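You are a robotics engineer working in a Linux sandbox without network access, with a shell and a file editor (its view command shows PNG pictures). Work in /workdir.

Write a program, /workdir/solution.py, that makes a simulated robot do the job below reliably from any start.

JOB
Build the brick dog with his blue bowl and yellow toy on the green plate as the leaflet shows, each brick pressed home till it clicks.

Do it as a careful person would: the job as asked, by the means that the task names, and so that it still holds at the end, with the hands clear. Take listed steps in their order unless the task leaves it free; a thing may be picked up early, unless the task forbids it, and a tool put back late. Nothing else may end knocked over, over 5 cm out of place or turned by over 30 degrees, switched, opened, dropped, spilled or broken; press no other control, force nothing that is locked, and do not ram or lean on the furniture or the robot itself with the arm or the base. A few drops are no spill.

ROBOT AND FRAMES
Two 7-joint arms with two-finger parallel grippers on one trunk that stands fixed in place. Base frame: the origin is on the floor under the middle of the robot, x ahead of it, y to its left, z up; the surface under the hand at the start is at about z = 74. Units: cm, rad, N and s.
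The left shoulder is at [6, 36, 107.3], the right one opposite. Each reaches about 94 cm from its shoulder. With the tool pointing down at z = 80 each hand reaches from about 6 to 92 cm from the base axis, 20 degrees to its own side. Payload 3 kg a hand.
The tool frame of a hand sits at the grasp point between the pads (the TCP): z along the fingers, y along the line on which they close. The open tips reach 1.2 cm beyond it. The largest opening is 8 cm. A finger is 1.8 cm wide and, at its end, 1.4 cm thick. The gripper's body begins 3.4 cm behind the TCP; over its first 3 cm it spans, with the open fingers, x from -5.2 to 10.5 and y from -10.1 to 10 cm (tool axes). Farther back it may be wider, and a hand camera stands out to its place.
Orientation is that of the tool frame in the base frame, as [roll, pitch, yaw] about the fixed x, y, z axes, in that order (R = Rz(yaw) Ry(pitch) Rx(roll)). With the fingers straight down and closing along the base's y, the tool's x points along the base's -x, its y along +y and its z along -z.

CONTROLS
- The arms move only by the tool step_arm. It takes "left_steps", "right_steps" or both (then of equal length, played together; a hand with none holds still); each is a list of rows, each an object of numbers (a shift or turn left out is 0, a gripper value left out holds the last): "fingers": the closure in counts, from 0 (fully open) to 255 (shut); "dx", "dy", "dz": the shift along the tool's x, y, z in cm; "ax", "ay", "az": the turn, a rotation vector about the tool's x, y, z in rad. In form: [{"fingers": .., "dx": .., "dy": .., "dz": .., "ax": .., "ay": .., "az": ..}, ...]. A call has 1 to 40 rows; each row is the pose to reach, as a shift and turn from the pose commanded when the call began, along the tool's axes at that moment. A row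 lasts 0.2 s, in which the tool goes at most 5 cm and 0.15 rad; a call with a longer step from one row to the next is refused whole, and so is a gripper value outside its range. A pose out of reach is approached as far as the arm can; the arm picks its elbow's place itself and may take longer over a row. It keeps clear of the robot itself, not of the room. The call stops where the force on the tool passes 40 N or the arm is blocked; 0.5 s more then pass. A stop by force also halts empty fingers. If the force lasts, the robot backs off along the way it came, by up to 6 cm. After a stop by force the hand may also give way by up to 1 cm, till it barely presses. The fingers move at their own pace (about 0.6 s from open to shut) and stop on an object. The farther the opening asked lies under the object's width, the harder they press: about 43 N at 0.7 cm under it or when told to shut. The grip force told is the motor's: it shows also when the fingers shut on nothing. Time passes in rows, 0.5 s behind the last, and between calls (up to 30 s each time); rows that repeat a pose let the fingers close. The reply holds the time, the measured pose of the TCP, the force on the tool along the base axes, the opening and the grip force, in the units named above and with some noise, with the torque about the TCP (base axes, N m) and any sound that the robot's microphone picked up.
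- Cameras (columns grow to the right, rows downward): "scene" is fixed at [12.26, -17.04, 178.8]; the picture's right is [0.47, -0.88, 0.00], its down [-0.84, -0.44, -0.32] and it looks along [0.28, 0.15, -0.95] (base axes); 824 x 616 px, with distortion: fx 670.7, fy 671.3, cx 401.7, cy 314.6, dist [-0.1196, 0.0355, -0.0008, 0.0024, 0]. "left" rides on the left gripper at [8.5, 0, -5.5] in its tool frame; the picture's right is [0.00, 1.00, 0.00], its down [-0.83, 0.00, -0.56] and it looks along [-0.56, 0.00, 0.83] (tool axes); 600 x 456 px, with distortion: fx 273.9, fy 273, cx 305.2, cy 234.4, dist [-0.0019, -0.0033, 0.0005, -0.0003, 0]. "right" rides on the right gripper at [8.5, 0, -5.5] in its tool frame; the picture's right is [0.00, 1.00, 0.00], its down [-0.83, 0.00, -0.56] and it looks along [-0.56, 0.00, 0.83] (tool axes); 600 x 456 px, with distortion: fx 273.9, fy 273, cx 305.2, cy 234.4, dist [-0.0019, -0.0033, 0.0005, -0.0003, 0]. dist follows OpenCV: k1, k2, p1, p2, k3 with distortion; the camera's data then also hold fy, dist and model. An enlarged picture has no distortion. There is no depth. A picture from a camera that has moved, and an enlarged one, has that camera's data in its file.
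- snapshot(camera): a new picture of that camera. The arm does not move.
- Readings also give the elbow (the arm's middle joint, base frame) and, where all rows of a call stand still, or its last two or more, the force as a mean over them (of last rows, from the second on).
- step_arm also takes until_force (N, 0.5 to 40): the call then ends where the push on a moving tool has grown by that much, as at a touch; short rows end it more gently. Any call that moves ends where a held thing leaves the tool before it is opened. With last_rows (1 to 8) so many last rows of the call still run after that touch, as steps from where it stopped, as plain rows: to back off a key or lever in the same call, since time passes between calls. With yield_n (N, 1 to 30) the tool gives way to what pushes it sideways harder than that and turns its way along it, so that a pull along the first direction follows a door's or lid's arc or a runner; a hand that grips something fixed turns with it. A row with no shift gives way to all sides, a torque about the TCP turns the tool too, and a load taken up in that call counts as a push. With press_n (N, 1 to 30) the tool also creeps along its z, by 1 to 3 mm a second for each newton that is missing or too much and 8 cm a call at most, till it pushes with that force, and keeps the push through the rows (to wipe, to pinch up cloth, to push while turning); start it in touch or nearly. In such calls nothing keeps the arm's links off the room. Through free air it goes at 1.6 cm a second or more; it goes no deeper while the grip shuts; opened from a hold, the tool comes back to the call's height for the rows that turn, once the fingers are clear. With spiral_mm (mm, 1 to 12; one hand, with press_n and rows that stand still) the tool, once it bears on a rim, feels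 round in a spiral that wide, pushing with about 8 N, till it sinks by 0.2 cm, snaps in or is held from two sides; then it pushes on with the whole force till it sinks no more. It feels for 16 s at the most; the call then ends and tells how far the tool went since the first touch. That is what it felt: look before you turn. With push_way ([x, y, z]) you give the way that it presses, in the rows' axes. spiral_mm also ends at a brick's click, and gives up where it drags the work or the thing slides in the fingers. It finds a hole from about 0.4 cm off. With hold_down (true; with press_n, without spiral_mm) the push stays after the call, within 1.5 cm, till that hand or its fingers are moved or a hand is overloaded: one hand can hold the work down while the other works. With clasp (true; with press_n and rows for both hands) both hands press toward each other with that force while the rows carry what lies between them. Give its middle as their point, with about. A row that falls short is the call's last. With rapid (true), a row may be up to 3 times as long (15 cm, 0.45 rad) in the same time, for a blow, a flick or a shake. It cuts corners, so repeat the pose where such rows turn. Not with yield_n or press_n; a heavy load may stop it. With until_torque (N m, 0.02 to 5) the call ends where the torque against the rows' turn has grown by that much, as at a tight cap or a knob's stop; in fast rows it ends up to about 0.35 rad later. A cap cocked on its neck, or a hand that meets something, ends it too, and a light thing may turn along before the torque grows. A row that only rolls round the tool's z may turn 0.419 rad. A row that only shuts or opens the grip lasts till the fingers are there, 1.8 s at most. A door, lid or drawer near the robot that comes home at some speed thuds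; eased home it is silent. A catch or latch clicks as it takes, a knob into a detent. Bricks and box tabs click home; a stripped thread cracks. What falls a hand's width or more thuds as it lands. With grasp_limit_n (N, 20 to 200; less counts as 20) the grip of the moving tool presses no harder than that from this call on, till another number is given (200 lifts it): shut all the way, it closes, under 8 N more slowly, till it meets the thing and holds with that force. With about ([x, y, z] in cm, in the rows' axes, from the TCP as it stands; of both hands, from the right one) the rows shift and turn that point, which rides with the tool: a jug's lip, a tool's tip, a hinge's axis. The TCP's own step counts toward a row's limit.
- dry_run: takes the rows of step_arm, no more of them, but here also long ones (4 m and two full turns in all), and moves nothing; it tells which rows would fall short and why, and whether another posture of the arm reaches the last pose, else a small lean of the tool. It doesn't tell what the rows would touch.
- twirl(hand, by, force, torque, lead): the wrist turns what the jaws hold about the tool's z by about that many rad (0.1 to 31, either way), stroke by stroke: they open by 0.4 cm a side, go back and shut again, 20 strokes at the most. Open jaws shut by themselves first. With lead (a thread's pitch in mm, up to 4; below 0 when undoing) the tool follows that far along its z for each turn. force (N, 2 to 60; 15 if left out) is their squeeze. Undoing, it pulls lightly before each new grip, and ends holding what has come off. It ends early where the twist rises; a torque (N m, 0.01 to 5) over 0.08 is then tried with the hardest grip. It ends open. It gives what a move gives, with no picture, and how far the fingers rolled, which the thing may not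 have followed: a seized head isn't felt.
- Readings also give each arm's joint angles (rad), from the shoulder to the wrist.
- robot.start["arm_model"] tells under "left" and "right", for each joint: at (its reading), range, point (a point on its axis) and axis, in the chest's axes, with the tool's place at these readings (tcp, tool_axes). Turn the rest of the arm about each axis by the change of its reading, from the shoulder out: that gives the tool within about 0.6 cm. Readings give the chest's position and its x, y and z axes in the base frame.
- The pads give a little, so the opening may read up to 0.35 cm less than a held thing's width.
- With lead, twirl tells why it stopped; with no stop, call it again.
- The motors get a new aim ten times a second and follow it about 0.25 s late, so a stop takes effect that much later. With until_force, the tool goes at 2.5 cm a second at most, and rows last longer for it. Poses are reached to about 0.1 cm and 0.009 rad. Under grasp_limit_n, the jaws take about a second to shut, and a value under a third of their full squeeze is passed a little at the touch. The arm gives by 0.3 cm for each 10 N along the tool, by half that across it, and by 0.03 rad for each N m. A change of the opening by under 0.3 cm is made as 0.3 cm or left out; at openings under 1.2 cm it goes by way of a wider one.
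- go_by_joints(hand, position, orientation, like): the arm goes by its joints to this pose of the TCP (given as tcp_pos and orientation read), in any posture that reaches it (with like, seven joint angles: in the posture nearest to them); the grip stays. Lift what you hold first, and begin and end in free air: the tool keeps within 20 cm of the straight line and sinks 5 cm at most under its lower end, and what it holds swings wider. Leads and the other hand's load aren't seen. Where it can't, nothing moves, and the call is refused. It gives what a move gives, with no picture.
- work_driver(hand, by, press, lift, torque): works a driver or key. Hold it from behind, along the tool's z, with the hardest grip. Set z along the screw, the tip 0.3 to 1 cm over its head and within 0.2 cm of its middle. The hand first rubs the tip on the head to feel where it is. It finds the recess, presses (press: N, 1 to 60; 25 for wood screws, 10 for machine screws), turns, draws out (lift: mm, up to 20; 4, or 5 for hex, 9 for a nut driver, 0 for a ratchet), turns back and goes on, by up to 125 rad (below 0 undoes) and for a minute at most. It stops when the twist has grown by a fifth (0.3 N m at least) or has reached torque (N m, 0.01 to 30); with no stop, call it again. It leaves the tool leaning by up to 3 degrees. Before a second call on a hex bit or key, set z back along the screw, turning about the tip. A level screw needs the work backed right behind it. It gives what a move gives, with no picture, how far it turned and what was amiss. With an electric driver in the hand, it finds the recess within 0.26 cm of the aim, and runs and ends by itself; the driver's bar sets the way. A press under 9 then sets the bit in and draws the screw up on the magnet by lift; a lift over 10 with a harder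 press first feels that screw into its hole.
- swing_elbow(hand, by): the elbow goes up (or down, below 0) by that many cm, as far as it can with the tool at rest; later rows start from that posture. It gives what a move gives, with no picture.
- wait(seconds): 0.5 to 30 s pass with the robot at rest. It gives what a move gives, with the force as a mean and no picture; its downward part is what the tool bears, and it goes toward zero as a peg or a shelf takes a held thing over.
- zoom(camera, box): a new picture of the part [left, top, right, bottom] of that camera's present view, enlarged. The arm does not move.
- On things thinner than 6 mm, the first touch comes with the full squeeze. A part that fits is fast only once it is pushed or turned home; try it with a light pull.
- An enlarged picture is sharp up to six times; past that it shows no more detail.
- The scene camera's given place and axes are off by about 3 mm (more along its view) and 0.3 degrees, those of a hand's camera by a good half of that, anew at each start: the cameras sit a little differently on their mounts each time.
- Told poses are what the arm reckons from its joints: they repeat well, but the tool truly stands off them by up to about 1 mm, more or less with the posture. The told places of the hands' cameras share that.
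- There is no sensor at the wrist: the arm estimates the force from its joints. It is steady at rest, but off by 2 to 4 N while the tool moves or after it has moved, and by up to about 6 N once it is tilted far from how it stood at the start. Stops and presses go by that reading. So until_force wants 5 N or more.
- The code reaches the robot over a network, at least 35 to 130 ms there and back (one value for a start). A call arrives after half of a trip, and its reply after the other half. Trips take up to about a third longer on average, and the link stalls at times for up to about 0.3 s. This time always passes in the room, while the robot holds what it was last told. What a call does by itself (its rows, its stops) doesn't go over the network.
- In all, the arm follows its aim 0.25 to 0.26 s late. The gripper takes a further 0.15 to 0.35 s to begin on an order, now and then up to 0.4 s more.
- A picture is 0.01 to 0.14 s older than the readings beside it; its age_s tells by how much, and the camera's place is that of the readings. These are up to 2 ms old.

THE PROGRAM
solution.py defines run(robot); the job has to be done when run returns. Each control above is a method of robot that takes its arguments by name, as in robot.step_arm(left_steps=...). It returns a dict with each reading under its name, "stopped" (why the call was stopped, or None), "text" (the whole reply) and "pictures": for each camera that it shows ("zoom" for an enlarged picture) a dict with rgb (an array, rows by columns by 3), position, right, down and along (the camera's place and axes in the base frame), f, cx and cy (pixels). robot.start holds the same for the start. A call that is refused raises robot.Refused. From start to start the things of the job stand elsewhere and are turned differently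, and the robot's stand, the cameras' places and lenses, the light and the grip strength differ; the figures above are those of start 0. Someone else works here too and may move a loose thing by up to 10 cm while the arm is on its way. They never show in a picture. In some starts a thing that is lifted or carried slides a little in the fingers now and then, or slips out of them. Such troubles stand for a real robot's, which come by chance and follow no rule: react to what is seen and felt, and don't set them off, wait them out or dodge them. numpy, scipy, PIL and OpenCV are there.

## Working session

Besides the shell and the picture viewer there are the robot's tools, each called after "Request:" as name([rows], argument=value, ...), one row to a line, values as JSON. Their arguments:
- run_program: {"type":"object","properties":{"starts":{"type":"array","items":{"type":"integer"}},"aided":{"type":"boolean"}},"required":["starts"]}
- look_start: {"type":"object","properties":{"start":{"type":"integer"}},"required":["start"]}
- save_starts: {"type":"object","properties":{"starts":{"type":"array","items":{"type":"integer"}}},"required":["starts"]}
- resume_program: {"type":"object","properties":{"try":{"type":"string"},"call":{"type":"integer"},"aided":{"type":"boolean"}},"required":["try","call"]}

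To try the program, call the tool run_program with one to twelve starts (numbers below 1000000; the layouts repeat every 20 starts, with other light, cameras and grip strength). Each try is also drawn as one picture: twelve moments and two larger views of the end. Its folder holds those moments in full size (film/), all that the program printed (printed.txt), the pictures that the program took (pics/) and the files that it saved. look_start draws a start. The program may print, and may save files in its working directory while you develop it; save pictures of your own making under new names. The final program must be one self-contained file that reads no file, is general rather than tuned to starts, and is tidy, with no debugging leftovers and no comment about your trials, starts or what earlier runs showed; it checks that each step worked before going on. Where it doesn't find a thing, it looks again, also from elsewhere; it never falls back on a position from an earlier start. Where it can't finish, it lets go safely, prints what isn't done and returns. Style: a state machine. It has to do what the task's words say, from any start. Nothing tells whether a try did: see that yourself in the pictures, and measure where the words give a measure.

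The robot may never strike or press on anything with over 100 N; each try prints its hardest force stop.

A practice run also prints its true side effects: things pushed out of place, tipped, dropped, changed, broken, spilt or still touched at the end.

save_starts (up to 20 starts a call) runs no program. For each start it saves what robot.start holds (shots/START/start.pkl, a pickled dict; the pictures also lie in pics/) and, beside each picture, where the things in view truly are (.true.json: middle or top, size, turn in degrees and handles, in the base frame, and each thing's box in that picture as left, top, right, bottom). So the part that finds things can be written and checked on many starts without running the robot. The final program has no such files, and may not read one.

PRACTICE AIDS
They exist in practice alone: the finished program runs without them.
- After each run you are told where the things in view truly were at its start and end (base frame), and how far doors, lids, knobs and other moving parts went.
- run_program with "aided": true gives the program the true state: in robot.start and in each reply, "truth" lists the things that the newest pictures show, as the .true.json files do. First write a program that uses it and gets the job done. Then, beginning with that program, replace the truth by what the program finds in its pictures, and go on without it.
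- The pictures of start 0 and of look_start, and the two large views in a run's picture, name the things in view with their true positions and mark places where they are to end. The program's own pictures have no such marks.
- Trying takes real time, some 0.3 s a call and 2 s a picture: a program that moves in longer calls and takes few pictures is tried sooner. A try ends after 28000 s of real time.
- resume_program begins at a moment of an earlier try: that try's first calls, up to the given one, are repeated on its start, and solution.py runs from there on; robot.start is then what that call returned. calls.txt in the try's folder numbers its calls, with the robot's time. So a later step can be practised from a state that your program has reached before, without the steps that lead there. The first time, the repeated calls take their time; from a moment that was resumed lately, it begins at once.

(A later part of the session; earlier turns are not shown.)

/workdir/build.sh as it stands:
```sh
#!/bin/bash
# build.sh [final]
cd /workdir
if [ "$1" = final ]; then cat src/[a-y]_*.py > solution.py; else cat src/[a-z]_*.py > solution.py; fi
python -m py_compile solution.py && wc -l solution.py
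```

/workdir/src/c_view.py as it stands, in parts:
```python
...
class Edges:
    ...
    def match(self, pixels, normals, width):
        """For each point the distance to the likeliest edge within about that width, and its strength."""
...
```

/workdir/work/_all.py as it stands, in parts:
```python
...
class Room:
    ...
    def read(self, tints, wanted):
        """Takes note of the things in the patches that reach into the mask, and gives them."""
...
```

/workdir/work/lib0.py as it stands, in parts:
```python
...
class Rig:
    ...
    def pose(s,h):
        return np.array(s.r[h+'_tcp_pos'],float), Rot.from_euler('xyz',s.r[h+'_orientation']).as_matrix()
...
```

Request:
run_program(starts=[4])

```text
start 4: the program ran to its end; ended at 52 s after 57 calls; force stops 0; side effects: none; picture: runs/013_start4/film.png
truly, at the start (base frame, cm): green base plate middle [55.9, 2.9, 74.5], turned 87.0 degrees; white two-by-two brick middle [64.6, -23.7, 75.2], turned 33.0 degrees; white two-by-two brick middle [45.4, -4.3, 75.2], turned 23.0 degrees; blue two-by-two brick middle [56.6, -17.8, 75.2], turned -37.0 degrees; yellow two-by-two brick middle [70.1, 2.1, 75.2], turned 134.0 degrees; brown two-by-eight building plate middle [48.5, -31.1, 74.5], turned 95.0 degrees; orange two-by-two building plate middle [37.3, 16.6, 74.5], turned 118.0 degrees; brown two-by-four brick middle [38.8, -26.6, 75.2], turned -16.0 degrees; white two-by-two brick middle [57.4, -45.9, 75.2], turned 1.0 degrees; brown two-by-two brick middle [60.7, 35.2, 75.2], turned -151.0 degrees; black two-by-two building plate middle [45.5, 10.8, 74.5], turned 67.0 degrees; red two-by-two building plate middle [55.3, -39.8, 74.5], turned -69.0 degrees; brown one-by-two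 brick middle [43.5, 34.6, 75.2], turned -25.0 degrees; beige two-by-three brick middle [52.0, 28.4, 75.2], turned 70.0 degrees; white one-by-two building plate middle [49.0, -13.2, 74.5], turned -10.0 degrees; black one-by-two building plate middle [46.0, 41.1, 74.5], turned 76.0 degrees
truly, at the end (base frame, cm): green base plate middle [55.8, 2.9, 74.5], turned 87.0 degrees; white two-by-two brick middle [64.6, -23.7, 75.2], turned 33.0 degrees; white two-by-two brick middle [55.5, -3.5, 75.8], turned -3.0 degrees; blue two-by-two brick middle [56.6, -17.8, 75.2], turned -37.0 degrees; yellow two-by-two brick middle [70.1, 2.1, 75.2], turned 134.0 degrees; brown two-by-eight building plate middle [48.5, -31.1, 74.5], turned 95.0 degrees; brown two-by-four brick middle [38.8, -26.6, 75.2], turned -16.0 degrees; white two-by-two brick middle [57.4, -45.9, 75.2], turned 1.0 degrees; red two-by-two building plate middle [55.3, -39.8, 74.5], turned -69.0 degrees; brown one-by-two brick middle [43.5, 34.6, 75.2], turned -25.0 degrees; white one-by-two building plate middle [49.0, -13.2, 74.5], turned -10.0 degrees; black one-by-two building plate middle [46.0, 41.1, 74.5], turned 76.0 degrees; black one-by-two brick middle [44.9, -19.3, 75.2], turned -22.0 degrees; leaflet middle [84.1, -20.6, 87.3], turned -90.0 degrees
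1 of 17: the white 2x2 brick is home.
```

```bash
cd /workdir && grep -A12 "PRESS" runs/013_start4/log.txt | cut -c1-150 | head -14; ./build.sh; cp -r src work/src_014
```

```text
  43.8 PRESS 0 white 2x2 brick
  45.2     l 3 rows -> [55.55 -3.66 77.15] h-93 err mm[ 0.1 -0.2 -0.3] mrad[-1  0  2] F [2.9, -1.8, 0.8] o 3.1    
  47.0     l 6 rows -> [55.55 -3.66 76.18] h-93 err mm[-0.5  0.8 -3.7] mrad[-5  0  2] F [1.4, 0.6, 8.8] o 3.1    
  48.1     l 3 rows -> [55.55 -3.66 75.8 ] h-93 err mm[-0.7  0.9 -6.4] mrad[-5 -2  2] F [-0.1, 2.2, 13.5] o 3.1 click   
  49.1     l 2 rows -> [55.55 -3.66 76.41] h-93 err mm[-0.4  0.1 -0.3] mrad[-5  0  2] F [2.7, 0.1, 3.2] o 3.1    
  50.3     l 1 rows -> [55.55 -3.66 76.41] h-93 err mm[-0.2 -0.8 -0.5] mrad[-3  0  2] F [2.6, -0.6, 0.1] o 4.1    
  51.6     l 4 rows -> [55.52 -3.66 83.43] h-93 err mm[-0.4  0.1  0.5] mrad[-4 -2  1] F [2.3, 0.1, -2.4] o 4.1    
  51.6 VERIFY 0 white 2x2 brick
  51.6     pic v036_1_VERIFY
  51.6     model [55.82 2.72 73.95 y86.7] mm[-0.6  0.9 -0.2] mrad[-2 -1  1] sup 0.90
  51.6     found ('[55.82 2.72 73.95 y86.7]', 'agree 0.97 area 124')
1750 solution.py
```

Request:
run_program(starts=[0,1,2,3,4,7,12,17])

```text
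start 0: the program ran to its end; ended at 599 s after 507 calls; force stops 1, the hardest at 40 N; side effects: none; picture: runs/014_start0/film.png
truly, at the start (base frame, cm): green base plate middle [41.6, -19.8, 74.5], turned 94.0 degrees; white two-by-two brick middle [30.9, -26.1, 75.2], turned 114.0 degrees; white two-by-two brick middle [56.5, 4.5, 75.2], turned -66.0 degrees; blue two-by-two brick middle [35.7, -35.5, 75.2], turned -54.0 degrees; yellow two-by-two brick middle [33.8, 7.5, 75.2], turned 35.0 degrees; brown two-by-eight building plate middle [30.3, -14.6, 74.5], turned -77.0 degrees; orange two-by-two building plate middle [46.5, 36.8, 74.5], turned -29.0 degrees; brown two-by-four brick middle [52.7, -41.0, 75.2], turned -22.0 degrees; white two-by-two brick middle [51.1, -16.7, 75.2], turned 38.0 degrees; brown two-by-two brick middle [51.8, 28.8, 75.2], turned -171.0 degrees; black two-by-two building plate middle [30.4, 38.4, 74.5], turned -2.0 degrees; red two-by-two building plate middle [69.3, -21.3, 74.5], turned -107.0 degrees; brown one-by-two brick middle [36.9, 15.8, 75.2], turned 15.0 degrees; beige two-by-three brick middle [55.3, 12.1, 75.2], turned 47.0 degrees; white one-by-two building plate middle [63.8, -30.5, 74.5], turned 99.0 degrees; black one-by-two building plate middle [56.4, 21.2, 74.5], turned 36.0 degrees
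truly, at the end (base frame, cm): green base plate middle [41.8, -19.5, 74.5], turned 94.0 degrees; white two-by-two brick middle [42.0, -22.7, 75.8], turned 94.0 degrees; white two-by-two brick middle [41.8, -19.5, 78.4], turned 4.0 degrees; blue two-by-two brick middle [45.5, -27.3, 75.8], turned -86.0 degrees; yellow two-by-two brick middle [39.1, -27.7, 75.8], turned 4.0 degrees; brown two-by-eight building plate middle [41.7, -17.9, 77.1], turned -86.0 degrees; orange two-by-two building plate middle [45.5, -27.3, 77.1], turned -86.0 degrees; brown two-by-four brick middle [41.4, -14.7, 78.4], turned 94.0 degrees; white two-by-two brick middle [41.3, -13.1, 75.8], turned 94.0 degrees; brown two-by-two brick middle [42.0, -22.7, 82.9], turned 94.0 degrees; black two-by-two building plate middle [41.6, -16.3, 79.7], turned -86.0 degrees; red two-by-two building plate middle [42.0, -22.7, 79.7], turned -86.0 degrees; brown one-by-two brick middle [41.3, -12.3, 80.3], turned 4.0 degrees; beige two-by-three brick middle [42.0, -23.5, 80.9], turned 94.0 degrees; white one-by-two building plate middle [41.3, -12.3, 81.6], turned -176.0 degrees; black one-by-two building plate middle [42.2, -25.1, 82.2], turned -176.0 degrees
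1 of 17: the white 2x2 brick is home.
2 of 17: the white 2x2 brick is home.
3 of 17: the yellow 2x2 brick is home.
4 of 17: the blue 2x2 brick is home.
5 of 17: the orange 2x2 plate is home.
6 of 17: the brown 2x8 plate is home.
7 of 17: the brown 2x4 brick is home.
8 of 17: the white 2x2 brick is home.
9 of 17: the brown 2x2 brick is home.
10 of 17: the black 2x2 plate is home.
11 of 17: the red 2x2 plate is home.
12 of 17: the brown 1x2 brick is home.
13 of 17: the beige 2x3 brick is home.
14 of 17: the white 1x2 plate is home.
15 of 17: the black 1x2 plate is home.
16 of 17: the brown 2x2 brick is home.
17 of 17: the black 1x2 brick is home.
The dog, his bowl and his toy are built.

start 1: the program ran to its end; ended at 510 s after 455 calls; force stops 3, the hardest at 44 N; side effects: none; picture: runs/014_start1/film.png
truly, at the start (base frame, cm): green base plate middle [41.7, -22.4, 74.5], turned -161.0 degrees; white two-by-two brick middle [57.0, -34.9, 75.2], turned -19.0 degrees; white two-by-two brick middle [57.0, -45.5, 75.2], turned -112.0 degrees; blue two-by-two brick middle [60.6, -19.3, 75.2], turned -25.0 degrees; yellow two-by-two brick middle [38.7, 7.7, 75.2], turned -64.0 degrees; brown two-by-eight building plate middle [68.1, -41.1, 74.5], turned -115.0 degrees; orange two-by-two building plate middle [56.4, -2.6, 74.5], turned -121.0 degrees; brown two-by-four brick middle [39.6, -52.9, 75.2], turned 131.0 degrees; white two-by-two brick middle [42.8, -39.8, 75.2], turned -97.0 degrees; brown two-by-two brick middle [45.4, -8.0, 75.2], turned -151.0 degrees; black two-by-two building plate middle [35.5, -9.4, 74.5], turned -112.0 degrees; red two-by-two building plate middle [44.6, -64.5, 74.5], turned 42.0 degrees; brown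 one-by-two brick middle [42.1, 14.1, 75.2], turned 147.0 degrees; beige two-by-three brick middle [64.7, 17.5, 75.2], turned -32.0 degrees; white one-by-two building plate middle [49.5, -47.9, 74.5], turned 5.0 degrees; black one-by-two building plate middle [58.6, 8.9, 74.5], turned -78.0 degrees
truly, at the end (base frame, cm): green base plate middle [41.3, -22.9, 74.5], turned -162.0 degrees; white two-by-two brick middle [44.4, -21.9, 75.8], turned 18.0 degrees; white two-by-two brick middle [41.4, -22.9, 78.4], turned -72.0 degrees; blue two-by-two brick middle [48.0, -17.4, 75.8], turned 18.0 degrees; yellow two-by-two brick middle [50.0, -23.4, 75.8], turned -72.0 degrees; brown two-by-eight building plate middle [39.8, -23.4, 77.1], turned -162.0 degrees; orange two-by-two building plate middle [48.0, -17.4, 77.1], turned -162.0 degrees; brown two-by-four brick middle [36.8, -24.4, 78.4], turned -162.0 degrees; white two-by-two brick middle [35.3, -24.9, 75.8], turned -72.0 degrees; brown two-by-two brick middle [44.4, -21.9, 78.4], turned -162.0 degrees; black two-by-two building plate middle [38.3, -23.9, 79.7], turned -162.0 degrees; red two-by-two building plate middle [44.4, -21.9, 79.6], turned 108.0 degrees; brown one-by-two brick middle [34.5, -25.1, 80.3], turned 108.0 degrees; beige two-by-three brick middle [45.2, -21.6, 80.9], turned 18.0 degrees; white one-by-two building plate middle [34.5, -25.1, 81.6], turned -72.0 degrees; black one-by-two building plate middle [46.7, -21.1, 82.2], turned -71.0 degrees
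1 of 17: the white 2x2 brick is home.
2 of 17: the white 2x2 brick is home.
3 of 17: the yellow 2x2 brick is home.
4 of 17: the blue 2x2 brick is home.
5 of 17: the orange 2x2 plate is home.
6 of 17: the brown 2x8 plate is home.
7 of 17: the brown 2x4 brick is home.
8 of 17: the white 2x2 brick is home.
9 of 17: the brown 2x2 brick is home.
10 of 17: the black 2x2 plate is home.
11 of 17: the red 2x2 plate is home.
12 of 17: the brown 1x2 brick is home.
13 of 17: the beige 2x3 brick is home.
14 of 17: the white 1x2 plate is home.
15 of 17: the black 1x2 plate is home.
16 of 17: the brown 2x2 brick is home.
17 of 17: the black 1x2 brick is home.
The dog, his bowl and his toy are built.

start 2: the program ran to its end; ended at 527 s after 509 calls; force stops 0; side effects: none; picture: runs/014_start2/film.png
truly, at the start (base frame, cm): green base plate middle [45.3, -21.6, 74.5], turned -140.0 degrees; white two-by-two brick middle [46.5, -45.4, 75.2], turned 20.0 degrees; white two-by-two brick middle [32.5, -47.6, 75.2], turned -110.0 degrees; blue two-by-two brick middle [32.5, -56.4, 75.2], turned 82.0 degrees; yellow two-by-two brick middle [60.9, -5.6, 75.2], turned -146.0 degrees; brown two-by-eight building plate middle [66.9, -43.8, 74.5], turned -19.0 degrees; orange two-by-two building plate middle [37.1, 3.0, 74.5], turned 38.0 degrees; brown two-by-four brick middle [60.4, -25.8, 75.2], turned 71.0 degrees; white two-by-two brick middle [31.3, -17.0, 75.2], turned 11.0 degrees; brown two-by-two brick middle [52.5, 0.0, 75.2], turned -138.0 degrees; black two-by-two building plate middle [46.0, 6.4, 74.5], turned -147.0 degrees; red two-by-two building plate middle [33.8, -41.9, 74.5], turned -16.0 degrees; white one-by-two building plate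 middle [54.6, -44.2, 74.5], turned -157.0 degrees; brown two-by-two brick middle [57.0, 8.1, 75.2], turned 147.0 degrees; black one-by-two brick middle [63.2, 1.2, 75.2], turned -155.0 degrees; leaflet middle [77.0, -13.7, 87.3], turned -91.0 degrees
truly, at the end (base frame, cm): green base plate middle [45.1, -21.9, 74.5], turned -141.0 degrees; white two-by-two brick middle [42.6, -23.9, 75.8], turned 39.0 degrees; white two-by-two brick middle [45.1, -21.9, 78.4], turned -51.0 degrees; blue two-by-two brick middle [41.0, -29.4, 75.8], turned 39.0 degrees; yellow two-by-two brick middle [36.9, -24.5, 75.8], turned -51.0 degrees; brown two-by-eight building plate middle [46.4, -20.9, 77.1], turned 39.0 degrees; orange two-by-two building plate middle [41.0, -29.4, 77.1], turned -51.0 degrees; brown two-by-four brick middle [48.8, -18.8, 78.4], turned 39.0 degrees; white two-by-two brick middle [50.1, -17.8, 75.8], turned 129.0 degrees; brown two-by-two brick middle [42.6, -23.9, 78.4], turned -141.0 degrees; black two-by-two building plate middle [47.6, -19.9, 79.7], turned -141.0 degrees; red two-by-two building plate middle [42.7, -23.9, 79.7], turned 39.0 degrees; brown one-by-two brick middle [50.7, -17.3, 80.3], turned -51.0 degrees; beige two-by-three brick middle [42.0, -24.4, 80.9], turned 39.0 degrees; white one-by-two building plate middle [50.7, -17.3, 81.6], turned -50.0 degrees; black one-by-two building plate middle [40.8, -25.5, 82.2], turned 130.0 degrees
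1 of 17: the white 2x2 brick is home.
2 of 17: the white 2x2 brick is home.
3 of 17: the yellow 2x2 brick is home.
4 of 17: the blue 2x2 brick is home.
5 of 17: the orange 2x2 plate is home.
6 of 17: the brown 2x8 plate is home.
7 of 17: the brown 2x4 brick is home.
8 of 17: the white 2x2 brick is home.
9 of 17: the brown 2x2 brick is home.
10 of 17: the black 2x2 plate is home.
11 of 17: the red 2x2 plate is home.
12 of 17: the brown 1x2 brick is home.
13 of 17: the beige 2x3 brick is home.
14 of 17: the white 1x2 plate is home.
The part has left the fingers.
15 of 17: the black 1x2 plate is home.
16 of 17: the brown 2x2 brick is home.
17 of 17: the black 1x2 brick is home.
The dog, his bowl and his toy are built.

start 3: the program ran to its end; ended at 542 s after 485 calls; force stops 0; side effects: none; picture: runs/014_start3/film.png
truly, at the start (base frame, cm): green base plate middle [46.5, -10.5, 74.5], turned -107.0 degrees; white two-by-two brick middle [61.4, -22.4, 75.2], turned 169.0 degrees; white two-by-two brick middle [42.2, -58.2, 75.2], turned 158.0 degrees; blue two-by-two brick middle [43.1, -38.9, 75.2], turned 113.0 degrees; yellow two-by-two brick middle [62.0, 17.5, 75.2], turned -173.0 degrees; brown two-by-eight building plate middle [43.4, -27.8, 74.5], turned -159.0 degrees; orange two-by-two building plate middle [43.6, 14.7, 74.5], turned 65.0 degrees; brown two-by-four brick middle [45.5, -49.0, 75.2], turned -170.0 degrees; white two-by-two brick middle [35.0, -4.4, 75.2], turned 159.0 degrees; brown two-by-two brick middle [33.1, 14.9, 75.2], turned 130.0 degrees; black two-by-two building plate middle [33.4, 7.0, 74.5], turned 34.0 degrees; red two-by-two building plate middle [72.1, -29.7, 74.5], turned 15.0 degrees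; brown one-by-two brick middle [57.4, 3.0, 75.2], turned 35.0 degrees; beige two-by-three brick middle [52.0, 13.2, 75.2], turned -10.0 degrees; white one-by-two building plate middle [63.1, -31.4, 74.5], turned 151.0 degrees; black one-by-two building plate middle [39.4, 19.7, 74.5], turned -23.0 degrees
truly, at the end (base frame, cm): green base plate middle [46.3, -10.7, 74.5], turned -108.0 degrees; white two-by-two brick middle [45.3, -13.7, 75.8], turned 162.0 degrees; white two-by-two brick middle [46.3, -10.6, 78.4], turned -108.0 degrees; blue two-by-two brick middle [46.8, -19.3, 75.8], turned 72.0 degrees; yellow two-by-two brick middle [40.7, -17.3, 75.8], turned 72.0 degrees; brown two-by-eight building plate middle [46.8, -9.1, 77.1], turned -108.0 degrees; orange two-by-two building plate middle [46.8, -19.3, 77.1], turned 72.0 degrees; brown two-by-four brick middle [47.8, -6.1, 78.4], turned -108.0 degrees; white two-by-two brick middle [48.3, -4.6, 75.8], turned 162.0 degrees; brown two-by-two brick middle [45.3, -13.7, 78.4], turned 72.0 degrees; black two-by-two building plate middle [47.3, -7.6, 79.7], turned -18.0 degrees; red two-by-two building plate middle [45.3, -13.7, 79.7], turned 72.0 degrees; brown one-by-two brick middle [48.5, -3.8, 80.3], turned -18.0 degrees; beige two-by-three brick middle [45.1, -14.4, 80.9], turned -108.0 degrees; white one-by-two building plate middle [48.5, -3.8, 81.6], turned 161.0 degrees; black one-by-two building plate middle [44.6, -16.0, 82.2], turned -18.0 degrees
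1 of 17: the white 2x2 brick is home.
2 of 17: the white 2x2 brick is home.
3 of 17: the yellow 2x2 brick is home.
4 of 17: the blue 2x2 brick is home.
5 of 17: the orange 2x2 plate is home.
6 of 17: the brown 2x8 plate is home.
7 of 17: the brown 2x4 brick is home.
8 of 17: the white 2x2 brick is home.
9 of 17: the brown 2x2 brick is home.
10 of 17: the black 2x2 plate is home.
11 of 17: the red 2x2 plate is home.
12 of 17: the brown 1x2 brick is home.
13 of 17: the beige 2x3 brick is home.
14 of 17: the white 1x2 plate is home.
15 of 17: the black 1x2 plate is home.
16 of 17: the brown 2x2 brick is home.
17 of 17: the black 1x2 brick is home.
The dog, his bowl and his toy are built.

start 4: the program ran to its end; ended at 536 s after 484 calls; force stops 0; side effects: none; picture: runs/014_start4/film.png
truly, at the start (base frame, cm): green base plate middle [55.9, 2.9, 74.5], turned 87.0 degrees; white two-by-two brick middle [64.6, -23.7, 75.2], turned 33.0 degrees; white two-by-two brick middle [45.4, -4.3, 75.2], turned 23.0 degrees; blue two-by-two brick middle [56.6, -17.8, 75.2], turned -37.0 degrees; yellow two-by-two brick middle [70.1, 2.1, 75.2], turned 134.0 degrees; brown two-by-eight building plate middle [48.5, -31.1, 74.5], turned 95.0 degrees; orange two-by-two building plate middle [37.3, 16.6, 74.5], turned 118.0 degrees; brown two-by-four brick middle [38.8, -26.6, 75.2], turned -16.0 degrees; white two-by-two brick middle [57.4, -45.9, 75.2], turned 1.0 degrees; brown two-by-two brick middle [60.7, 35.2, 75.2], turned -151.0 degrees; black two-by-two building plate middle [45.5, 10.8, 74.5], turned 67.0 degrees; red two-by-two building plate middle [55.3, -39.8, 74.5], turned -69.0 degrees; brown one-by-two brick middle [43.5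, 34.6, 75.2], turned -25.0 degrees; beige two-by-three brick middle [52.0, 28.4, 75.2], turned 70.0 degrees; white one-by-two building plate middle [49.0, -13.2, 74.5], turned -10.0 degrees; black one-by-two building plate middle [46.0, 41.1, 74.5], turned 76.0 degrees
truly, at the end (base frame, cm): green base plate middle [55.8, 2.9, 74.5], turned 86.0 degrees; white two-by-two brick middle [55.6, -0.3, 75.8], turned 86.0 degrees; blue two-by-two brick middle [58.4, -5.3, 75.8], turned -94.0 degrees; yellow two-by-two brick middle [52.0, -4.9, 75.8], turned 86.0 degrees; brown two-by-eight building plate middle [55.9, 4.5, 77.1], turned 86.0 degrees; orange two-by-two building plate middle [58.4, -5.3, 77.1], turned 86.0 degrees; brown two-by-four brick middle [56.2, 7.7, 78.4], turned 86.0 degrees; white two-by-two brick middle [55.8, 2.9, 78.4], turned -4.0 degrees; brown two-by-two brick middle [55.6, -0.3, 78.4], turned 176.0 degrees; black two-by-two building plate middle [56.1, 6.1, 79.7], turned -4.0 degrees; red two-by-two building plate middle [55.6, -0.3, 79.7], turned -4.0 degrees; brown one-by-two brick middle [56.4, 10.1, 80.3], turned 176.0 degrees; beige two-by-three brick middle [55.5, -1.1, 80.9], turned 86.0 degrees; white one-by-two building plate middle [56.4, 10.1, 81.6], turned -4.0 degrees; black one-by-two building plate middle [55.4, -2.7, 82.2], turned -4.0 degrees; brown two-by-two brick middle [55.6, -0.3, 82.9], turned -94.0 degrees
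1 of 17: the white 2x2 brick is home.
2 of 17: the white 2x2 brick is home.
3 of 17: the yellow 2x2 brick is home.
4 of 17: the blue 2x2 brick is home.
5 of 17: the orange 2x2 plate is home.
6 of 17: the brown 2x8 plate is home.
7 of 17: the brown 2x4 brick is home.
8 of 17: the white 2x2 brick is home.
9 of 17: the brown 2x2 brick is home.
10 of 17: the black 2x2 plate is home.
11 of 17: the red 2x2 plate is home.
12 of 17: the brown 1x2 brick is home.
13 of 17: the beige 2x3 brick is home.
14 of 17: the white 1x2 plate is home.
15 of 17: the black 1x2 plate is home.
16 of 17: the brown 2x2 brick is home.
17 of 17: the black 1x2 brick is home.
The dog, his bowl and his toy are built.

start 7: the program ran to its end; ended at 540 s after 512 calls; force stops 0; side effects: none; picture: runs/014_start7/film.png
truly, at the start (base frame, cm): green base plate middle [57.2, -7.6, 74.5], turned 6.0 degrees; white two-by-two brick middle [59.5, -28.7, 75.2], turned -163.0 degrees; white two-by-two brick middle [53.9, -40.4, 75.2], turned 153.0 degrees; blue two-by-two brick middle [76.0, -29.0, 75.2], turned -78.0 degrees; yellow two-by-two brick middle [67.2, -22.7, 75.2], turned -5.0 degrees; brown two-by-eight building plate middle [61.3, -54.5, 74.5], turned 161.0 degrees; orange two-by-two building plate middle [68.6, -17.2, 74.5], turned -128.0 degrees; brown two-by-four brick middle [49.1, -34.3, 75.2], turned -165.0 degrees; white two-by-two brick middle [47.0, -18.7, 75.2], turned -14.0 degrees; brown two-by-two brick middle [53.5, 19.9, 75.2], turned 15.0 degrees; black two-by-two building plate middle [70.2, 24.7, 74.5], turned 11.0 degrees; red two-by-two building plate middle [44.2, -46.8, 74.5], turned -76.0 degrees; brown one-by-two brick middle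 [55.8, 30.9, 75.2], turned -165.0 degrees; beige two-by-three brick middle [66.6, 2.9, 75.2], turned 56.0 degrees; white one-by-two building plate middle [60.0, -17.1, 74.5], turned -175.0 degrees; black one-by-two building plate middle [43.9, 6.9, 74.5], turned 89.0 degrees
truly, at the end (base frame, cm): green base plate middle [57.4, -7.7, 74.5], turned 7.0 degrees; white two-by-two brick middle [60.6, -7.4, 75.8], turned -83.0 degrees; white two-by-two brick middle [57.4, -7.7, 78.4], turned -173.0 degrees; blue two-by-two brick middle [65.0, -3.7, 75.8], turned 7.0 degrees; yellow two-by-two brick middle [65.7, -10.0, 75.8], turned 97.0 degrees; brown two-by-eight building plate middle [55.8, -7.9, 77.1], turned -173.0 degrees; orange two-by-two building plate middle [65.0, -3.7, 77.1], turned -83.0 degrees; brown two-by-four brick middle [52.7, -8.3, 78.4], turned 7.0 degrees; white two-by-two brick middle [51.1, -8.5, 75.8], turned 96.0 degrees; brown two-by-two brick middle [60.6, -7.4, 78.4], turned -83.0 degrees; black two-by-two building plate middle [54.2, -8.1, 79.7], turned 7.0 degrees; red two-by-two building plate middle [60.6, -7.4, 79.7], turned -84.0 degrees; brown one-by-two brick middle [50.3, -8.5, 80.3], turned 97.0 degrees; beige two-by-three brick middle [61.4, -7.3, 80.9], turned 6.0 degrees; white one-by-two building plate middle [50.3, -8.5, 81.6], turned -84.0 degrees; black one-by-two building plate middle [63.0, -7.1, 82.2], turned 96.0 degrees
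1 of 17: the white 2x2 brick is home.
2 of 17: the white 2x2 brick is home.
3 of 17: the yellow 2x2 brick is home.
4 of 17: the blue 2x2 brick is home.
5 of 17: the orange 2x2 plate is home.
6 of 17: the brown 2x8 plate is home.
7 of 17: the brown 2x4 brick is home.
8 of 17: the white 2x2 brick is home.
9 of 17: the brown 2x2 brick is home.
10 of 17: the black 2x2 plate is home.
The part has left the fingers.
11 of 17: the red 2x2 plate is home.
12 of 17: the brown 1x2 brick is home.
13 of 17: the beige 2x3 brick is home.
14 of 17: the white 1x2 plate is home.
15 of 17: the black 1x2 plate is home.
16 of 17: the brown 2x2 brick is home.
17 of 17: the black 1x2 brick is home.
The dog, his bowl and his toy are built.

start 12: the program ran to its end; ended at 540 s after 509 calls; force stops 0; side effects: none; picture: runs/014_start12/film.png
truly, at the start (base frame, cm): green base plate middle [63.0, -24.3, 74.5], turned 170.0 degrees; white two-by-two brick middle [45.4, -26.0, 75.2], turned -83.0 degrees; white two-by-two brick middle [65.0, -34.4, 75.2], turned 170.0 degrees; blue two-by-two brick middle [56.5, -36.4, 75.2], turned -119.0 degrees; yellow two-by-two brick middle [46.7, 20.9, 75.2], turned 101.0 degrees; brown two-by-eight building plate middle [41.0, -38.4, 74.5], turned 33.0 degrees; orange two-by-two building plate middle [56.5, 4.7, 74.5], turned 140.0 degrees; brown two-by-four brick middle [47.4, -58.6, 75.2], turned -92.0 degrees; white two-by-two brick middle [38.3, -14.1, 75.2], turned -153.0 degrees; brown two-by-two brick middle [66.2, -10.6, 75.2], turned -34.0 degrees; black two-by-two building plate middle [50.6, 1.3, 74.5], turned 153.0 degrees; red two-by-two building plate middle [71.8, -52.8, 74.5], turned 178.0 degrees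; brown one-by-two brick middle [57.5, -3.2, 75.2], turned -125.0 degrees; beige two-by-three brick middle [40.2, 9.6, 75.2], turned -163.0 degrees; white one-by-two building plate middle [45.4, -11.4, 74.5], turned -113.0 degrees; black one-by-two building plate middle [60.9, 15.6, 74.5], turned -123.0 degrees
truly, at the end (base frame, cm): green base plate middle [63.0, -24.4, 74.5], turned 169.0 degrees; white two-by-two brick middle [59.8, -23.8, 75.8], turned -101.0 degrees; white two-by-two brick middle [69.3, -25.5, 75.8], turned 79.0 degrees; blue two-by-two brick middle [54.5, -26.0, 75.8], turned -11.0 degrees; yellow two-by-two brick middle [55.7, -19.7, 75.8], turned 169.0 degrees; brown two-by-eight building plate middle [64.5, -24.7, 77.1], turned -11.0 degrees; orange two-by-two building plate middle [54.5, -26.0, 77.1], turned -101.0 degrees; brown two-by-four brick middle [67.7, -25.2, 78.4], turned -11.0 degrees; white two-by-two brick middle [63.0, -24.4, 78.4], turned 169.0 degrees; brown two-by-two brick middle [59.8, -23.8, 78.4], turned -11.0 degrees; black two-by-two building plate middle [66.1, -25.0, 79.6], turned 79.0 degrees; red two-by-two building plate middle [59.8, -23.8, 79.7], turned 169.0 degrees; brown one-by-two brick middle [70.1, -25.7, 80.3], turned -101.0 degrees; beige two-by-three brick middle [59.0, -23.6, 80.9], turned 170.0 degrees; white one-by-two building plate middle [70.1, -25.7, 81.6], turned -100.0 degrees; black one-by-two building plate middle [57.5, -23.3, 82.2], turned 80.0 degrees
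1 of 17: the white 2x2 brick is home.
2 of 17: the white 2x2 brick is home.
3 of 17: the yellow 2x2 brick is home.
4 of 17: the blue 2x2 brick is home.
5 of 17: the orange 2x2 plate is home.
6 of 17: the brown 2x8 plate is home.
7 of 17: the brown 2x4 brick is home.
8 of 17: the white 2x2 brick is home.
9 of 17: the brown 2x2 brick is home.
10 of 17: the black 2x2 plate is home.
11 of 17: the red 2x2 plate is home.
12 of 17: the brown 1x2 brick is home.
13 of 17: the beige 2x3 brick is home.
14 of 17: the white 1x2 plate is home.
15 of 17: the black 1x2 plate is home.
16 of 17: the brown 2x2 brick is home.
17 of 17: the black 1x2 brick is home.
The dog, his bowl and his toy are built.

start 17: the program ran to its end; ended at 588 s after 515 calls; force stops 1, the hardest at 41 N; side effects: none; picture: runs/014_start17/film.png
truly, at the start (base frame, cm): green base plate middle [41.4, -17.4, 74.5], turned -3.0 degrees; white two-by-two brick middle [39.1, -2.1, 75.2], turned -134.0 degrees; white two-by-two brick middle [27.9, -26.7, 75.2], turned -127.0 degrees; blue two-by-two brick middle [31.2, -39.4, 75.2], turned 41.0 degrees; yellow two-by-two brick middle [37.2, 34.6, 75.2], turned 34.0 degrees; brown two-by-eight building plate middle [44.1, -40.3, 74.5], turned 52.0 degrees; orange two-by-two building plate middle [55.6, 1.6, 74.5], turned 14.0 degrees; brown two-by-four brick middle [49.6, -1.7, 75.2], turned -99.0 degrees; white two-by-two brick middle [29.4, -0.7, 75.2], turned -145.0 degrees; brown two-by-two brick middle [48.0, 8.0, 75.2], turned 121.0 degrees; black two-by-two building plate middle [27.4, -7.7, 74.5], turned 163.0 degrees; red two-by-two building plate middle [49.4, -27.4, 74.5], turned -32.0 degrees; brown one-by-two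 brick middle [32.7, 4.8, 75.2], turned 134.0 degrees; beige two-by-three brick middle [46.3, 23.5, 75.2], turned -17.0 degrees; white one-by-two building plate middle [41.2, -29.0, 74.5], turned 64.0 degrees; black one-by-two building plate middle [44.2, 14.9, 74.5], turned 55.0 degrees
truly, at the end (base frame, cm): green base plate middle [41.3, -17.4, 74.5], turned -2.0 degrees; white two-by-two brick middle [41.3, -17.4, 78.4], turned 178.0 degrees; white two-by-two brick middle [47.7, -17.6, 75.8], turned -2.0 degrees; blue two-by-two brick middle [33.2, -20.3, 75.8], turned 178.0 degrees; yellow two-by-two brick middle [33.4, -13.9, 75.8], turned 178.0 degrees; brown two-by-eight building plate middle [42.9, -17.5, 77.1], turned -2.0 degrees; orange two-by-two building plate middle [33.2, -20.3, 77.1], turned 178.0 degrees; brown two-by-four brick middle [46.1, -17.6, 78.4], turned 178.0 degrees; white two-by-two brick middle [38.1, -17.3, 75.8], turned -92.0 degrees; brown two-by-two brick middle [38.1, -17.3, 78.4], turned 88.0 degrees; black two-by-two building plate middle [44.5, -17.5, 79.7], turned 178.0 degrees; red two-by-two building plate middle [38.1, -17.3, 79.7], turned -2.0 degrees; brown one-by-two brick middle [48.5, -17.6, 80.3], turned 88.0 degrees; beige two-by-three brick middle [37.3, -17.3, 80.9], turned 178.0 degrees; white one-by-two building plate middle [48.5, -17.6, 81.6], turned 88.0 degrees; black one-by-two building plate middle [35.7, -17.2, 82.2], turned -92.0 degrees
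1 of 17: the white 2x2 brick is home.
2 of 17: the white 2x2 brick is home.
3 of 17: the yellow 2x2 brick is home.
4 of 17: the blue 2x2 brick is home.
5 of 17: the orange 2x2 plate is home.
6 of 17: the brown 2x8 plate is home.
The part has left the fingers.
7 of 17: the brown 2x4 brick is home.
8 of 17: the white 2x2 brick is home.
9 of 17: the brown 2x2 brick is home.
10 of 17: the black 2x2 plate is home.
11 of 17: the red 2x2 plate is home.
12 of 17: the brown 1x2 brick is home.
13 of 17: the beige 2x3 brick is home.
14 of 17: the white 1x2 plate is home.
15 of 17: the black 1x2 plate is home.
16 of 17: the brown 2x2 brick is home.
17 of 17: the black 1x2 brick is home.
The dog, his bowl and his toy are built.
```

```bash
cd /workdir
cat > work/st.py <<'E'
import sys,re,glob,collections
for d in sorted(glob.glob('/workdir/runs/%s_start*'%sys.argv[1])):
    L=open(d+'/log.txt').read().split('\n')
    c=collections.Counter(m.group(1) for l in L for m in [re.match(r' *[\d.]+ ([A-Z_]+) \d',l)] if m)
    print(d.split('/')[-1],' '.join('%s%d'%(k[:4],v) for k,v in c.items()))
    st=''
    for i,l in enumerate(L):
        m=re.match(r' *[\d.]+ ([A-Z_]+ \d.*)',l)
        if m: st=m.group(1)
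        if 'FALSE' in l or ' pop' in l or 'thud' in l or 'falls short' in l or 'TUMBLED' in l or 'Traceback' in l or (m and st.startswith(('RESEAT','SEARCH','GIVE'))):
            l=re.sub(r'mrad\[.*?\]','',l); l=re.sub(r'; the commanded pose.*got','',l)
            print('   ',i+1,st[:22],'|',' '.join(l.split())[:200] if not m else '')
E
python work/st.py 014
```

```text
014_start0 SURV1 CHOO20 APPR28 GRAS19 CARR19 ALIG17 PRES17 VERI17 SET_2 FINI1
    363 PRESS 6 brown 2x4 bric | 218.7 r 9 rows -> [ 41.31 -14.87 78.25] h94 err mm[-0. 0.7 -8.7] F [0.0, -0.1, -1.6] o 3.07 click stopped in row 8 (right hand): the force on the tool passed its limit at 40 N (the readings are from a
014_start1 SURV1 CHOO18 APPR17 GRAS17 CARR17 ALIG18 PRES19 VERI17 RESE2 FINI1
    373 PRESS 6 brown 2x4 bric | 202.9 r 9 rows -> [ 37.02 -24.28 78.15] h18 err mm[-0.4 0. -8.9] F [0.7, 0.6, 2.7] o 3.07 click stopped in row 9 (right hand): the force on the tool passed its limit at 43 N (the readings are from aft
    503 PRESS 9 black 2x2 plat | 275.1 r 2 rows -> [ 38.37 -23.9 80.03] h18 err mm[-1.3 -0.2 -7.6] F [-0.8, 1.7, 2.1] o 3.07 stopped in row 2 (right hand): the force on the tool passed its limit at 40 N (the readings are from after t
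    593 PRESS 11 brown 1x2 bri | 330.9 r 4 rows -> [ 34.62 -25.09 80.47] h18 err mm[-0.3 -0.2 -3.8] F [0.2, 1.1, 0.6] o 3.07 click stopped in row 3 (right hand): the force on the tool passed its limit at 44 N (the readings are from a
    794 RESEAT 15 brown 2x2 br | 
    852 RESEAT 16 black 1x2 br | 
014_start12 SURV1 CHOO20 APPR21 GRAS19 CARR18 ALIG18 PRES22 VERI17 RESE5 SET_1 FINI1
    33 SURVEY 0 white 2x2 bri | 11.7 + black 1x2 brick [46.37 13.05 76.32 y157.1] 0.63 TUMBLED
    200 RESEAT 2 yellow 2x2 br | 
    212 RESEAT 2 yellow 2x2 br | 
    224 RESEAT 2 yellow 2x2 br | 
    236 RESEAT 2 yellow 2x2 br | 
    338 RESEAT 3 blue 2x2 bric | 
014_start17 SURV1 CHOO22 APPR22 GRAS21 CARR20 ALIG17 PRES19 RESE2 VERI17 SET_2 SEAR1 FINI1
    125 RESEAT 0 white 2x2 bri | 
    138 RESEAT 0 white 2x2 bri | 
    346 PRESS 4 orange 2x2 pla | 225.3 r 3 rows -> [ 33.43 -20.19 77.25] h178 err mm[-0.7 0.7 -5.1] F [-3.3, -0.5, 8.3] o 3.1 stopped in row 3 (right hand): the force on the tool passed its limit at 41 N (the readings are from after 
    442 CARRY 6 brown 2x4 bric | 288.4 r 12 rows -> [ 46.09 -17.61 84.97] h-2 err mm[-11.8 66.6 45.4] F [-1.1, -1.0, 1.7] o 0.0 stopped in row 7 (right hand): the held thing left the tool; the commanded pose is now the measured one F
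    443 SEARCH 6 brown 2x4 bri | 
014_start2 SURV1 CHOO23 APPR22 GRAS21 CARR21 ALIG17 PRES17 VERI17 SET_7 SEAR3 FINI1
    759 CARRY 14 black 1x2 pla | 425.1 r 14 rows -> [ 40.85 -25.29 89.06] h40 err mm[-254.2 323.2 96.4] F [-0.2, 4.5, -0.7] o 0.0 stopped in row 3 (right hand): the held thing left the tool; the commanded pose is now the measured one
    760 SEARCH 14 black 1x2 pl | 
    860 SEARCH 16 black 1x2 br | 
    869 SEARCH 16 black 1x2 br | 
014_start3 SURV1 CHOO21 APPR20 GRAS20 CARR20 ALIG17 PRES18 VERI17 SET_3 RESE1 FINI1
    880 RESEAT 16 black 1x2 br | 
014_start4 SURV1 CHOO21 APPR19 GRAS19 CARR19 ALIG17 PRES18 VERI17 SEAR2 SET_2 RESE1 FINI1
    153 SEARCH 2 yellow 2x2 br | 
    161 SEARCH 2 yellow 2x2 br | 
    742 RESEAT 13 white 1x2 pl | 
014_start7 SURV1 CHOO23 APPR21 GRAS18 CARR19 ALIG17 PRES20 VERI17 SEAR4 RESE4 FINI1
    170 SEARCH 2 yellow 2x2 br | 
    216 RESEAT 2 yellow 2x2 br | 
    553 CARRY 10 red 2x2 plate | 321.8 r 13 rows -> [60.65 -7.31 86.53] h6 err mm[ 106. -192.7 72.6] F [0.6, 0.1, 0.4] o 0.0 stopped in row 6 (right hand): the held thing left the tool; the commanded pose is now the measured one FALS
    554 SEARCH 10 red 2x2 plat | 
    755 SEARCH 14 black 1x2 pl | 
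    765 SEARCH 14 black 1x2 pl | 
    806 PRESS 14 black 1x2 pla | 462.2 r 2 rows -> [62.84 -7.17 82.83] h6 err mm[-1.6 0.7 -5.6] F [-0.4, -2.5, 9.3] o 3.1 pop
    808 RESEAT 14 black 1x2 pl | 
    823 RESEAT 14 black 1x2 pl | 
    876 RESEAT 15 brown 2x2 br | 
```

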